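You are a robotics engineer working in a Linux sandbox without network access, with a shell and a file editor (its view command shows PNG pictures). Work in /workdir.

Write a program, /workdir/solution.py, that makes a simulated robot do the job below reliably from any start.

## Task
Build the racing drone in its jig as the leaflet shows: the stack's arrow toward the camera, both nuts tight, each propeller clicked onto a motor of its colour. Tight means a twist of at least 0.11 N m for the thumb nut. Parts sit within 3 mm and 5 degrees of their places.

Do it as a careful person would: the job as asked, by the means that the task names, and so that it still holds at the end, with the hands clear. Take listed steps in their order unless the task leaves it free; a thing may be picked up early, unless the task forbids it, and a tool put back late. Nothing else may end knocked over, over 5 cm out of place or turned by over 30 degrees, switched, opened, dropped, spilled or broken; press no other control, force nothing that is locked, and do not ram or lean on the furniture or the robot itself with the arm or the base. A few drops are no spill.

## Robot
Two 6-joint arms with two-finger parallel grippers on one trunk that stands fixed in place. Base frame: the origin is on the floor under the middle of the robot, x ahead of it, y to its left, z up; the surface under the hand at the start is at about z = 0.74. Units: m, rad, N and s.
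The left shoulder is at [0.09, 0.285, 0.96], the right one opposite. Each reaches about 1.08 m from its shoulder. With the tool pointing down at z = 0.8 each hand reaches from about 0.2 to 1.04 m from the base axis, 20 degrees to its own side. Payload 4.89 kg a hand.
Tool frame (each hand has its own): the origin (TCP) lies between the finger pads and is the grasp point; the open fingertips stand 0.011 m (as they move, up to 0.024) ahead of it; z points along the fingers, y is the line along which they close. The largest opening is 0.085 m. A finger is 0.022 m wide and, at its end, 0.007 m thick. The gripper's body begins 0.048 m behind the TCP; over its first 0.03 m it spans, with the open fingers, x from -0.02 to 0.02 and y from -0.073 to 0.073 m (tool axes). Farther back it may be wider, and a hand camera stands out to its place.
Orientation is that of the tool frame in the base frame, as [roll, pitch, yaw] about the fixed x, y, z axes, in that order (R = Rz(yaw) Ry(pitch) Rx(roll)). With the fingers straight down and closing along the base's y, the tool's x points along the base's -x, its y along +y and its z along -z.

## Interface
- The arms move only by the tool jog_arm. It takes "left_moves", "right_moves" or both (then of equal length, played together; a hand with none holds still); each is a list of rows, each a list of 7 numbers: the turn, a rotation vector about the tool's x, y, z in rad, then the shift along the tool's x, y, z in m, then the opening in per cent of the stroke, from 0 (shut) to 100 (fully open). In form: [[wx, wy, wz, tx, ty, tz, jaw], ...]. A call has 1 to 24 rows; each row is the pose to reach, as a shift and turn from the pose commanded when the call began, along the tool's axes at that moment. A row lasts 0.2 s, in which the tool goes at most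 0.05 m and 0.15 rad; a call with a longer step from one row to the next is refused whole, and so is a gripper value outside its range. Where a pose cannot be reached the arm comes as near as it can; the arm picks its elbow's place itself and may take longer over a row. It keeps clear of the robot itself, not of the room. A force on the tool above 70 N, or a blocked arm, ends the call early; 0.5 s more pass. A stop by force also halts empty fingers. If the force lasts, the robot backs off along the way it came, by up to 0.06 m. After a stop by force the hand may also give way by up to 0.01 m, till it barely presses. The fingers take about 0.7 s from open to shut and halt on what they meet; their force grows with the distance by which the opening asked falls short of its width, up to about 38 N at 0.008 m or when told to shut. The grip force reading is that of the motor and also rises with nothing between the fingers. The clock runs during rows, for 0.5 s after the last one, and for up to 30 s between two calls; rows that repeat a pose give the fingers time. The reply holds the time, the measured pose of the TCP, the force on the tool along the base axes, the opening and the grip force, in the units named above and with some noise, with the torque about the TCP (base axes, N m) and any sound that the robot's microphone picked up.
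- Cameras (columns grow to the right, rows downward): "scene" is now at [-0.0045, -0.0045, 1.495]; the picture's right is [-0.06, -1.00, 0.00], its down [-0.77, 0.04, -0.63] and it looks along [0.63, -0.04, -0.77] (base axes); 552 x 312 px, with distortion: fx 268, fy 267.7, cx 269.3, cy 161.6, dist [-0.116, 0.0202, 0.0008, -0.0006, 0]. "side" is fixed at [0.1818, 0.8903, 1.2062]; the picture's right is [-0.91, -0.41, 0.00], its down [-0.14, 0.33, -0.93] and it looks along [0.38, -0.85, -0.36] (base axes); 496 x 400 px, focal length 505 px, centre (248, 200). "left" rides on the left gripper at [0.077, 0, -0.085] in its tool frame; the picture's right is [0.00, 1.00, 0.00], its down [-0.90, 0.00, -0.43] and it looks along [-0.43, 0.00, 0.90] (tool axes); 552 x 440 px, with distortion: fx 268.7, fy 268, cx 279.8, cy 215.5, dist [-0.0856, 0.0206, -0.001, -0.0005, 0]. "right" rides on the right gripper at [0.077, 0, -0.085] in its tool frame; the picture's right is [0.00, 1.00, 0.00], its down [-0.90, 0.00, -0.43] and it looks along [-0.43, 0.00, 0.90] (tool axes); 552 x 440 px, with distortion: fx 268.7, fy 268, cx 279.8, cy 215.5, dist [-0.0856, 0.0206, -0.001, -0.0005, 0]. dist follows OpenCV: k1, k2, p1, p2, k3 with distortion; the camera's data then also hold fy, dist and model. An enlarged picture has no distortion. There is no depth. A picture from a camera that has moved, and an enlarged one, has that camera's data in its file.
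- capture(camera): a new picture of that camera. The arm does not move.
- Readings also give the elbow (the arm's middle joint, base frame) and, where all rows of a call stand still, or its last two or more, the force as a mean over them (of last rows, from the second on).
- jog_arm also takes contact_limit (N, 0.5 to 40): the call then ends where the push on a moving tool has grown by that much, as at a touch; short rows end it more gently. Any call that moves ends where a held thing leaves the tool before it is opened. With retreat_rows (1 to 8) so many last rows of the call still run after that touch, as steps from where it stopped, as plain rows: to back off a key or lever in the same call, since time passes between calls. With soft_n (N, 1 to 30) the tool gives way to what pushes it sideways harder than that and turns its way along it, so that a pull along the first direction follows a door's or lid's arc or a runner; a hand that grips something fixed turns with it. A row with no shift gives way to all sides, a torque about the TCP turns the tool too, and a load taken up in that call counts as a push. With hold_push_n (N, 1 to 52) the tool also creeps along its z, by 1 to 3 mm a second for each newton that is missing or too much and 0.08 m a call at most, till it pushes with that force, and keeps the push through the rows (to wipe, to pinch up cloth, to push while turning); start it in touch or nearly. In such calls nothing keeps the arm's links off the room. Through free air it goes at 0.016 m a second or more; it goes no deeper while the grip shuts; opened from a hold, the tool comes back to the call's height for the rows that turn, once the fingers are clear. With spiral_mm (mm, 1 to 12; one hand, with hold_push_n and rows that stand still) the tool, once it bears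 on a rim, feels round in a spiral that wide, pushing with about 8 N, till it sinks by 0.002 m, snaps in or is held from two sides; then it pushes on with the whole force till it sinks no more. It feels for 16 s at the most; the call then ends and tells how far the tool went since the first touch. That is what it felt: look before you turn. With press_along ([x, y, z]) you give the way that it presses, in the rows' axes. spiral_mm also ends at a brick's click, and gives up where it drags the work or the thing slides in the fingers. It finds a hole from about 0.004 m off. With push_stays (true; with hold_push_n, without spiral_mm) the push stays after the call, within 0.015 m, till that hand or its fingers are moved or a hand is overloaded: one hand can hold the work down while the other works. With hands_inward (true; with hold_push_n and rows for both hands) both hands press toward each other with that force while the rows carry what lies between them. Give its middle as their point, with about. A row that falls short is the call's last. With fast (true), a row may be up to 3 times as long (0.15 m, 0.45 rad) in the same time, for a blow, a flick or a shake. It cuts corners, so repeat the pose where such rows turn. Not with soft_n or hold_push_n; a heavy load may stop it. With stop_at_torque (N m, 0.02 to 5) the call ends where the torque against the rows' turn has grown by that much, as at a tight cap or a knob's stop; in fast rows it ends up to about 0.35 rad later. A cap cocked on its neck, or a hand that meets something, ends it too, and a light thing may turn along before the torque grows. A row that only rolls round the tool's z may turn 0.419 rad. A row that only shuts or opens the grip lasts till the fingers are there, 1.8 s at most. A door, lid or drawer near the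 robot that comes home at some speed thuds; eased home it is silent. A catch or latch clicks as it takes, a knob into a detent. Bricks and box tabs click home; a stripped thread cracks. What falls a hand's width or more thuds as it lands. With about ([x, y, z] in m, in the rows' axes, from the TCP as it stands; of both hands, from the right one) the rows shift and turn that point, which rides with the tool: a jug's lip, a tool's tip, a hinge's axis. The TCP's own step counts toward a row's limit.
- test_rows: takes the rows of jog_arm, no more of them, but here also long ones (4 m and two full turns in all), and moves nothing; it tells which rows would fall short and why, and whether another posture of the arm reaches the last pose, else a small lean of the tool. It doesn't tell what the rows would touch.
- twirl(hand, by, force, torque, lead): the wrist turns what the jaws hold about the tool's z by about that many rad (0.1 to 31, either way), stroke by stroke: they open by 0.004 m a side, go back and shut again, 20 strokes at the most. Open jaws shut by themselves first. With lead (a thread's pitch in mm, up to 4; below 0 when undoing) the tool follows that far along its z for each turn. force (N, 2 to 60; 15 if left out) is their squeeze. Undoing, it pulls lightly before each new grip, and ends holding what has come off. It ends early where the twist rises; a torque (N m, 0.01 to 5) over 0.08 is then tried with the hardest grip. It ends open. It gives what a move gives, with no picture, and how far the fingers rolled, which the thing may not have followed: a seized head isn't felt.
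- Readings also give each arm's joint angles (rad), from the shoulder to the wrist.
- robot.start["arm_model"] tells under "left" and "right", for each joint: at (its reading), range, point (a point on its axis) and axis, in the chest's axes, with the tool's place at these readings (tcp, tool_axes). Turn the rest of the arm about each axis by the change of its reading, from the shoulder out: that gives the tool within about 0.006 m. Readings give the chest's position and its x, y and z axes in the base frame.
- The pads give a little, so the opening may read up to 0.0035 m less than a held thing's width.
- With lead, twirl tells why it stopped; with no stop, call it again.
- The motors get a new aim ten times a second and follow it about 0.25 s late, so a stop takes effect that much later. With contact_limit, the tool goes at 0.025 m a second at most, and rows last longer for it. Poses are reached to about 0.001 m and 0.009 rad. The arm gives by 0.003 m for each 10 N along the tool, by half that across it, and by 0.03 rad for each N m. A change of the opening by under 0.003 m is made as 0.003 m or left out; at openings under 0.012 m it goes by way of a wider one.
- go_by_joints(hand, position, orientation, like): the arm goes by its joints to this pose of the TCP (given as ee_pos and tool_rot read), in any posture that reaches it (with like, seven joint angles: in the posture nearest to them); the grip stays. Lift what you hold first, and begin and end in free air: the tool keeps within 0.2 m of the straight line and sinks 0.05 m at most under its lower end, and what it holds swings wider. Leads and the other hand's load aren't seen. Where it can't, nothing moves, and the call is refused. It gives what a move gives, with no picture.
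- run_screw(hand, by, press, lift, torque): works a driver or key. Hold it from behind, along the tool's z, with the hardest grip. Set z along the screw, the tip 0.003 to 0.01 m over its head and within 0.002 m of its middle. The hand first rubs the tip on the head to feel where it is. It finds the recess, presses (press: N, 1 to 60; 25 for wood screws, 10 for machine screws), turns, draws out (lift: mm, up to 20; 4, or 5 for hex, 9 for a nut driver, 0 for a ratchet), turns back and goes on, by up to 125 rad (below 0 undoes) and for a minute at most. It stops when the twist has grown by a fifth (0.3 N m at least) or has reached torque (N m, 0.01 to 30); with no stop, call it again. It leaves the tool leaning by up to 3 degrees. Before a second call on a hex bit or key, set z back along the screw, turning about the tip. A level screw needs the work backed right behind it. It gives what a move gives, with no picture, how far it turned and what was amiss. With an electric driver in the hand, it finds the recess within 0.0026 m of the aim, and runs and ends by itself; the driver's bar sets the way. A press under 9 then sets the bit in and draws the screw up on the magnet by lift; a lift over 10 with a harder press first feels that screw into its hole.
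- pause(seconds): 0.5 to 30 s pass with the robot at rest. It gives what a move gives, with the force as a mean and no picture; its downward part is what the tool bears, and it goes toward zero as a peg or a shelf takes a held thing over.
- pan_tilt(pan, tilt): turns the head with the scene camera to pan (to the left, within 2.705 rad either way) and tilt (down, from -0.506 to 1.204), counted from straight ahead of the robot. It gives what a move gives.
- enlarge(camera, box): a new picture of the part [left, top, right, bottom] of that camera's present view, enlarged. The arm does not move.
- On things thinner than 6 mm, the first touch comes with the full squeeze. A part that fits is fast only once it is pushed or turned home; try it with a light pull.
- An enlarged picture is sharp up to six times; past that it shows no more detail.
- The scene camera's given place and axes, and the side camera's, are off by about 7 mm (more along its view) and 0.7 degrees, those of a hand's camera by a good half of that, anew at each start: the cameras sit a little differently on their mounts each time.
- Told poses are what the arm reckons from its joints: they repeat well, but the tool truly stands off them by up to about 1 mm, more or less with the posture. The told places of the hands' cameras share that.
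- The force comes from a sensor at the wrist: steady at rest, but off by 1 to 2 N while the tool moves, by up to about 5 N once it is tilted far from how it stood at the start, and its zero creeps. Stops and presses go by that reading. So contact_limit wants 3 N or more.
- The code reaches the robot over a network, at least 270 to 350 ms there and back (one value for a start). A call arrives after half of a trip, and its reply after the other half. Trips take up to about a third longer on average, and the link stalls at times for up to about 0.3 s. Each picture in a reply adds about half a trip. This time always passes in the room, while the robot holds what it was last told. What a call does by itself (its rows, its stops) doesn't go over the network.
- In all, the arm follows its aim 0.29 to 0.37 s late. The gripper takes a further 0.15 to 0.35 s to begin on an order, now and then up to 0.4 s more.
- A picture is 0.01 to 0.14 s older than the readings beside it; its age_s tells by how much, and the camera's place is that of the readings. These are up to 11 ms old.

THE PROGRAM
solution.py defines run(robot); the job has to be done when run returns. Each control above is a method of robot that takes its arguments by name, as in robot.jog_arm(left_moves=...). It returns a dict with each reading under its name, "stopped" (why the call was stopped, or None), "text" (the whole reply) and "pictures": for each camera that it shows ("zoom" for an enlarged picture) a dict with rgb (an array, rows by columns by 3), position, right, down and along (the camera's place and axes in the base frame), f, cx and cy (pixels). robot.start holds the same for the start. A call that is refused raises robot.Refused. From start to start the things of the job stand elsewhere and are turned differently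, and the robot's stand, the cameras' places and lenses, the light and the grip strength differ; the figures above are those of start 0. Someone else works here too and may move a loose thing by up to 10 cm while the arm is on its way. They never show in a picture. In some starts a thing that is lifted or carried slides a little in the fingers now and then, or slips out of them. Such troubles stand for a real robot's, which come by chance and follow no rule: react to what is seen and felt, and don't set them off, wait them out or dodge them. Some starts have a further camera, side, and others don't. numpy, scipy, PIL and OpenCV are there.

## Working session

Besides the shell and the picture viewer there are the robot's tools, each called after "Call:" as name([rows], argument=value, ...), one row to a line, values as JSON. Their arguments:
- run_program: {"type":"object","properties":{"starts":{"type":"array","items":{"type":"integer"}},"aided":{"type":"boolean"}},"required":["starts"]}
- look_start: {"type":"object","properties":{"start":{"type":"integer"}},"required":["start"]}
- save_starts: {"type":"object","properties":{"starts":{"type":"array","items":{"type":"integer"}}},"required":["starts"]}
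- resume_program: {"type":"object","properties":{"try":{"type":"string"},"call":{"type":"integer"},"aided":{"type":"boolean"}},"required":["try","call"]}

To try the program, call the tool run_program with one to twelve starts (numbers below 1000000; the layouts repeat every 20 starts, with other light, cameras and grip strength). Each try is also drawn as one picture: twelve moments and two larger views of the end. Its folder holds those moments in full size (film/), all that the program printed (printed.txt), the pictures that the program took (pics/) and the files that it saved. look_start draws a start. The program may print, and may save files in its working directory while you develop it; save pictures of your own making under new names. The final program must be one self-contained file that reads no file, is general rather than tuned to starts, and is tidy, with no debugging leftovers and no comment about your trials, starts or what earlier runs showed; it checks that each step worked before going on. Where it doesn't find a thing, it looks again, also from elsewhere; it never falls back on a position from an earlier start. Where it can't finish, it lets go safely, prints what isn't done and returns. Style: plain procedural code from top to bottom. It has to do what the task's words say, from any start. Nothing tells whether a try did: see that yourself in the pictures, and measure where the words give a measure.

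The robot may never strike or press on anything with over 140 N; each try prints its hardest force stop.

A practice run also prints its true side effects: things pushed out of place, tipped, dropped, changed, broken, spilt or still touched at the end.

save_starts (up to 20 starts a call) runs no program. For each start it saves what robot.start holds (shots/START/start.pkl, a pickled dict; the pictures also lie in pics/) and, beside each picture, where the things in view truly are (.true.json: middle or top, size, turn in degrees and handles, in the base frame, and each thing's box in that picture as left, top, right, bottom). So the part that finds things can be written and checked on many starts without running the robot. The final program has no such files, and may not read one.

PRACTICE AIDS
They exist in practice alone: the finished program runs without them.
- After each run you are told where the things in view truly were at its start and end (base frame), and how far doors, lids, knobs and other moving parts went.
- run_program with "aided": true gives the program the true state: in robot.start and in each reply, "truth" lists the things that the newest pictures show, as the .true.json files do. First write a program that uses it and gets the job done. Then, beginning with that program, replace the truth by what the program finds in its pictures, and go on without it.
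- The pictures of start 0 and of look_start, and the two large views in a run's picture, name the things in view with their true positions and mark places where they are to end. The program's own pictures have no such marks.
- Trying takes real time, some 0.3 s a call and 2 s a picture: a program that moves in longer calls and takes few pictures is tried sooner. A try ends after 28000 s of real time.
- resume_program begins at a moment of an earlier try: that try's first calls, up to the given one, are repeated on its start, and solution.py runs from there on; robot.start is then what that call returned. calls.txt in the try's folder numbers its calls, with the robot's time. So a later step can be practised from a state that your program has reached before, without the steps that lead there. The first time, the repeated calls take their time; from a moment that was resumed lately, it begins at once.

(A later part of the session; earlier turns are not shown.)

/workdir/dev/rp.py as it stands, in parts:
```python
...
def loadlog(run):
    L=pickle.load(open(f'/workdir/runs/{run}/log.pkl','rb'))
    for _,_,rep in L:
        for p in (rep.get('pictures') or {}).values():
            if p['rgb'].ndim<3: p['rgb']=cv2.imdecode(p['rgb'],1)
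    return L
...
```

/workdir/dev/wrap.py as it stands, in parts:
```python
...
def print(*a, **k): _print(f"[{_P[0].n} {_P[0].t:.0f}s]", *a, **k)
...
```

```bash
cd /workdir/dev; sed -n 135,195p job_old.py; echo ----; cat t6.py t5.py rp.py dump.py lg.sh pics.py show.py dbg.py; ls /workdir /workdir/*/ | head -80
```

```text
    part = hand["held"]
    tip = shift(z=fingertip(hand["opening"]))
    starts = [view["tool"] @ tip @ twist((0, pitch, 0, 0, 0, sink)) @ inv(tip) @ hand["in hand"]
              for pitch in (0, -0.08, 0.08, -0.18, 0.18) for sink in (0, -2 * MM, 2 * MM)]
    T, share = measure(part["model"], starts, view, 5 * MM, (0.02, 0.05, 0.02, 0.003, 0.002, 0.001))
    print("in hand", round(share, 2), (untwist(inv(hand["in hand"]) @ inv(view["tool"]) @ T) * 1000).round(1), "open", hand["opening"])  # dev
    if share < 0.35:
        return None
    hand["in hand"] = inv(view["tool"]) @ T
    return T


def holds(hand):
    return abs(hand["opening"] / MM + 1.5 - handling(hand["held"])["width"]) < 4.5


def let_go(world, hand):
    """Open a little and rise clear."""
    part, hand["held"] = hand["held"], None
    part["T"] = hand["pose"] @ hand["in hand"]
    grip(hand, (handling(part)["width"] + 6) * MM)
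    rise(world, hand)


def rise(world, hand):
    clear = hand["aim"] @ shift(z=-0.015)
    return jog(hand, between(hand, hand["aim"], clear, 0.008)
               + between(hand, clear, at_height(clear, max(clear[2, 3], cruising_height(world, hand))), 0.025))


def take(world, hand, part, grasp, gap):
    """Lower the open fingers round the part and shut them; returns whether it is held as planned."""
    how = handling(part)
    tool, opening = part["T"] @ grasp, how["width"] * MM + 2 * gap
    set_opening(hand, opening)
    over = tool @ shift(z=-(part["model"]["edges"][:, 2].max() - how["tip"] * MM + 4 * MM))
    if travel(world, hand, over):
        return False
    tool = shift(*(over[:2, 3] - hand["pose"][:2, 3]) / 2) @ tool
    if go(hand, tool, step=4 * MM, contact_limit=4):
        short = (inv(hand["pose"]) @ tool)[2, 3]
        print("touched", round(short * 1000, 1), hand["force"])  # dev
        if short > max(1, 1.5 - how["tip"]) * MM:
            return False
        go(hand, hand["aim"] @ shift(z=fingertip(opening) - fingertip(how["width"] * MM) - 0.5 * MM))
    grip(hand, 0)
    hand["held"], hand["in hand"] = part, inv(shift(z=hand["pose"][2, 3] - tool[2, 3]) @ grasp)
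    if holds(hand) and measure_in_hand(world, hand, look(world, hand, outline(part, part["T"]))) is not None:
        return True
    hand["held"] = None
    grip(hand, opening)
    return False


def pick(world, part, seat, names):
    """Find the part, take it and lift it. Returns the hand that holds it."""
    for attempt in range(6):
        if part["T"] is None:
            seek(world, part, names)
        plans = plan_grasps(world, part, seat, names)
        if not plans:
----
# in-hand tracking on stored pictures, chained as the program would
from dump import *
from job import *
import time,geo
GAMMA=float(sys.argv[1])
def show(f,h):
    h=inv(shift(z=fingertip(f['opening'])))@h
    p=apply(h,((94 if 'arm' in f['kind'] else 0)*MM,0,0))*1000
    return f"{h[2,0]*1000:5.0f} {p[0]:4.1f} {p[2]:4.1f}"
def track(m,view,inhand,opening,fresh):
    now=view['tool']@inhand
    pads=view['tool']@shift(z=fingertip(opening)-3*MM)
    slid=[pads@twist((0,pitch,0,0,0,sink))@inv(pads)@now for pitch in np.arange(-0.2,0.21,0.025) for sink in np.arange(-1,5.1,0.75)*MM]
    held=(0.005,0.005,0.01,3*MM if fresh else 0.05*MM,2*MM,0.05*MM if fresh else 2*MM)
    fits=[measure(m,[now],[view],5*MM if fresh else 0,held),
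          measure(m,[now]+slid,[view],0,(0.01,0.02,0.01,0.05*MM,2*MM,2*MM)),
          measure(m,[now]+slid[::4],[view],5*MM,(0.02,0.05,0.03,3*MM,2*MM,1*MM))]
    k=int(np.argmax([f[1]-p for f,p in zip(fits,(0,0.04,0.1))]))
    return k,fits
for run in sys.argv[2:]:
    F=[f for f in fits(run) if f['fn']=='measure_in_hand']
    last=None; line=''
    for f in F:
        v=f['view']; v['blockers']=[(hand_solids(f['opening']),v['tool'])]
        v['image']=cv2.GaussianBlur((255*(v['rgb']/255.)**GAMMA).astype(np.float32),(0,0),0.6); v['grain']=4+3*np.median(np.abs(v['image'][:,2:]-v['image'][:,:-2]))
        m=MODELS[f['kind']]; st=inv(v['tool'])@f['starts'][0]
        fresh=last is None or not np.allclose(st,last,atol=1e-6)
        if fresh: inhand=st; print(line); line=f"{f['n']} {f['kind'][:5]} plan {show(f,st)}"
        last=inv(v['tool'])@f['T']
        k,r=track(m,v,inhand,f['opening'],fresh); inhand=inv(v['tool'])@r[k][0]
        line+=f" | {k} {r[k][1]:.2f} {show(f,inhand)}"
    print(line)
from dbg import *
from job import *
from data import *
import time
class R: pass
KIND={'red motor arm':'red arm','blue motor arm':'blue arm','flight stack':'stack','flight camera':'camera','thumb nut':'nut','red racing propeller':'red propeller','blue racing propeller':'blue propeller','mid plate':'mid plate','top plate':'top plate'}
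for s in range(20):
    r=R(); r.start=start(s)
    world = {"hands": {name: new_hand(r, name) for name in ("left", "right")}}
    find_bench(world,r)
    J=world['jig']; x=round((J[0,3]+0.005-0.027)/0.05)*0.05+0.027; y=round((J[1,3]-0.015)/0.05)*0.05+0.015
    if s==4: x=0.527
    world['leaflet']=shift(x-J[0,3],y-J[1,3])@world['leaflet']; world['jig']=shift(x,y,0.752)
    world['bottom']={"kind": "bottom plate", "model": BOTTOM, "T": world["jig"], "placed": True}; world['parts']=[world['bottom']]
    for t in things(s):
        if t['name'] not in KIND: continue
        k=KIND[t['name']]; yaw=np.radians(t['yaw']); z=t['foot_top_z'][0]
        if k=='mid plate': T=flat(*t['centre'][:2],t['centre'][2]-0.0145,yaw+np.pi/2)@shift(0.003)
        elif k=='top plate': T=flat(*t['centre'][:2],z,yaw+np.pi/2)
        elif k=='stack': T=flat(*t['centre'][:2],z,yaw+np.pi/2)
        elif k=='camera': T=flat(*t['centre'][:2],z,yaw+np.pi/2)@shift(0.0047)
        elif 'arm' in k: T=flat(*t['centre'][:2],z,yaw)@shift(-0.0765)
        else: T=flat(*t['centre'][:2],z,yaw)
        world['parts'].append(dict(kind=k,model=MODELS[k],T=T,placed=False))
    out=[]; t0=time.time()
    import job
    def fit(world,kind,anchors,offset):
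        seat=anchors[-1]['T']@offset
        loose=[p for p in world['parts'] if p['kind']==kind and not p['placed']]
        plans=[(plan_grasps(world,p,seat,['left','right'])+[(99,'-',DOWN,0)])[0] for p in loose]
        i=int(np.argmin([p[0] for p in plans])); p=loose[i]; c,n,g,gap=plans[i]
        bl=[(o['kind'],round(1e3*clearance(outline(p,seat),[(o['model']['solids'],o['T'])]))) for o in world['parts'] if not o['placed'] and o is not p]
        bl=[b for b in bl if b[1]<12]
        out.append(f"{kind[:3]}:{n[0]}{c:.0f}"+('F' if 'arm' in kind and abs(yaw_of(g@DOWN))>1 else '')+(f'g{gap*1e3:.0f}' if gap<0.004 else '')+(str(bl) if bl else ''))
        p['T']=seat; p['placed']=True; return p
    job.fit=fit; job.build(world)
    print(s,' '.join(out),round(time.time()-t0))
from dbg import *
import importlib.util,sys
def loadlog(run):
    L=pickle.load(open(f'/workdir/runs/{run}/log.pkl','rb'))
    for _,_,rep in L:
        for p in (rep.get('pictures') or {}).values():
            if p['rgb'].ndim<3: p['rgb']=cv2.imdecode(p['rgb'],1)
    return L
class Done(Exception): pass
class Fake:
    class Refused(Exception): pass
    def __init__(s,L): s.L=L; s.start=L[0][2]; s.n=0
    def __getattr__(s,name):
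        if name.startswith('__'): raise AttributeError
        def call(**kw):
            s.n+=1
            if s.n>=len(s.L): raise Done('end of log')
            if s.L[s.n][0]!=name: raise Done(f'call {s.n}: {name} vs logged {s.L[s.n][0]}')
            return s.L[s.n][2]
        return call
# replay a run with its own solution.py and keep every measure() call
from rp import *
import inspect,io,contextlib
def dump(run):
    src=open(f'/workdir/runs/{run}/solution.py').read().split('# ---- development wrapper')[0]
    G={}; exec(compile(src,'sol','exec'),G); robot=Fake(loadlog(run)); out=[]; m0=G['measure']
    names={id(m):k for k,m in G['MODELS'].items()}; names[id(G['BOTTOM'])]='bottom'
    def measure(model,starts,view,*a,**k):
        r=m0(model,starts,view,*a,**k); f=inspect.stack()[1]
        hand=f.frame.f_locals.get('hand')
        out.append(dict(n=robot.n,fn=f.function,kind=names.get(id(model)),starts=starts,view={k:v for k,v in view.items() if k not in('hsv','ground','image')},a=a,k=k,T=r[0],share=r[1],opening=hand and hand['opening']))
        return r
    G['measure']=measure
    try:
        with contextlib.redirect_stdout(io.StringIO()): G['run'](robot)
    except Done as e: print(e)
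    pickle.dump(out,open(f'/tmp/{run}.fits','wb')); print(run,len(out),robot.n)
def fits(run):
    F=pickle.load(open(f'/tmp/{run}.fits','rb'))
    for f in F:
        f.setdefault('views',[f['view']])
        for v in f['views']:
            v['image']=cv2.GaussianBlur(255*(v['rgb'].astype(np.float32)/255)**0.65,(0,0),0.6); v['grain']=4+3*np.median(np.abs(v['image'][:,2:]-v['image'][:,:-2]))
    return F
if __name__=='__main__':
    for r in sys.argv[1:]: dump(r)
#!/bin/bash
# lg.sh run from to
awk -v a=${2:-0} -v b=${3:-99999} '{ if (match($0,/\[[0-9]+/)) n=substr($0,RSTART+1,RLENGTH-1)+0; if (n>=a && n<=b) print }' /workdir/runs/$1/printed.txt | grep -v "force on the tool changed" | sed 's/  */ /g' | cut -c1-170
from rp import *
L=loadlog(sys.argv[1]); ims=[]
for n in map(int,sys.argv[3:]):
    while not L[n][2].get('pictures'): n-=1
    im=list(L[n][2]['pictures'].values())[0]['rgb'].copy(); cv2.putText(im,str(n),(4,20),0,0.7,(255,255,0),2); ims.append(im)
save(ims,'/tmp/m1.png',int(sys.argv[2]))
from dump import *
from parts import *
MODELS['bottom']=BOTTOM
ims=[]
for a in sys.argv[2:]:
    run,ns=a.split(':'); F=fits(run)
    for n in ns.split(','):
        fs=[f for f in F if f['n']==int(n)]
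        im=overlay(fs[0]['view'],[(MODELS[f['kind']],f['T']) for f in fs],1); cv2.putText(im,n,(4,20),0,0.7,(255,255,0),2); ims.append(im)
save(ims,'/tmp/m1.png',int(sys.argv[1]))
from geo import *
from PIL import Image
import pickle
np.set_printoptions(precision=4,suppress=True,linewidth=170)
def overlay(view,items,up=2,spread=1.0,blockers=()):
    im=cv2.resize(view['rgb'],None,fx=up,fy=up,interpolation=cv2.INTER_CUBIC)
    for model,T in items:
        P,A=visible_edges(model,T,view,blockers)
        if not len(P): continue
        px,n=edge_pixels(view,T,P,A); off,cl=match_edges(view,px,n,spread)
        for p,o,c in zip(px,off,cl):
            q=((p+0.5)*up-0.5)*16
            cv2.circle(im,(int(q[0]),int(q[1])),20,(0,255,0) if abs(o)<1 and c>0.4 else (255,0,255),-1,cv2.LINE_AA,4)
    return im
def save(ims,out,cols=2):
    from mont import mont
    mont(ims,out,cols,1,False)
/workdir:
dev
pics
runs
shots
solution.py
start0

/workdir/dev/:
ba.py
build.py
data.py
dbg.py
dump.py
e1.py
e2.py
e3.py
e4.py
geo.py
job.py
job_old.py
lg.sh
lib0.py
m1.py
m2.py
m3.py
m4.py
m5.py
m6.py
m7.py
m8.py
m9.py
mont.py
motion.py
parts.py
pics.py
pm.py
rp.py
seek.py
setup.py
show.py
t1.py
t2.py
t3.py
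t4.py
t5.py
t6.py
t7.py
t8.py
vision.py
wrap.py

/workdir/pics/:

/workdir/runs/:
002_start8
003_start8
004_start0
005_start16
006_start16
007_start13
007_start2
007_start8
008_start0
008_start5
008_start6

/workdir/shots/:
0
1
10
11
12
13
14
15
16
17
18
19
```

```bash
cd /workdir; ls tries 2>/dev/null; ls -d */*008* 2>/dev/null; find . -name "printed.txt" | head; find . -name "calls.txt" | head -3
```

```text
runs/008_start0
runs/008_start5
runs/008_start6
./runs/008_start6/printed.txt
./runs/008_start0/printed.txt
./runs/007_start8/printed.txt
./runs/006_start16/printed.txt
./runs/008_start5/printed.txt
./runs/002_start8/printed.txt
./runs/007_start2/printed.txt
./runs/007_start13/printed.txt
./runs/003_start8/printed.txt
./runs/004_start0/printed.txt
./runs/008_start6/calls.txt
./runs/008_start0/calls.txt
./runs/007_start8/calls.txt
```

View /workdir/start0/pics/000_side.png

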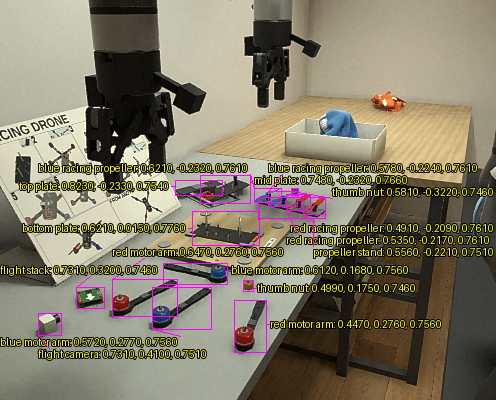

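```bash
cd /workdir/dev; for s in 0 5 6; do echo == $s; grep -n -i "twirl\|LOST\|Not fin\|left the tool" ../runs/008_start$s/printed.txt | cut -c1-420 | head -14; done; ls ../runs/008_start0 | head -20; python3 - <<E
from rp import *
L=loadlog('008_start0')
import collections
print(collections.Counter(l[0] for l in L))
for n,(a,kw,r) in enumerate(L):
    if a=='twirl': print(n,r['text'],r['stopped'],list(r.keys())); break
E
```

```text
== 0
195:[321 613s] Not finished: the top plate could not be picked up
== 5
65:[105 210s] LOST red arm [ 0.4108 -0.02    0.7853] 0.0
105:   [168] jog_arm stopped=stopped in row 5 (right hand): the held thing left the tool; the commanded pose is now the measured one | ['stopped in row 5 (right hand): the held thing left the tool; the commanded pose is now the measured one']
212:[325 631s] twirl [ 0.4368 -0.0864  0.8226] ['t: 631.4', 'fingers rolled: 18.326', 'strokes: 7'] [-0.1  0.   0.7]
213:[326 693s] twirl [ 0.4375 -0.0865  0.8224] ['t: 692.7', 'fingers rolled: 15.708', 'strokes: 6'] [-0.8  0.4  0.3]
214:   [327] twirl stopped=the twist at the wrist rose to the torque asked for | ['fingers rolled: 4.363', 'strokes: 4', 'stopped: the twist at the wrist rose to the torque asked for']
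215:[327 730s] twirl [ 0.4378 -0.086   0.8219] ['t: 729.7', 'fingers rolled: 4.363', 'strokes: 4', 'stopped: the twist at the wrist rose to the torque asked for'] [-0.4 -0.1  0.6]
231:[364 813s] Not finished: the nut could not be picked up
== 6
21:   [32] jog_arm stopped=stopped in row 9 (left hand): the held thing left the tool; the commanded pose is now the measured one | ['stopped in row 9 (left hand): the held thing left the tool; the commanded pose is now the measured one']
22:[32 86s] LOST blue arm [0.4586 0.0102 0.843 ] 0.0
39:[67 150s] Not finished: the blue arm was not found
calls.txt
film
film.png
log.pkl
pics
printed.txt
solution.py
Counter({'jog_arm': 221, 'enlarge': 62, 'capture': 38, 'start': 1})
```

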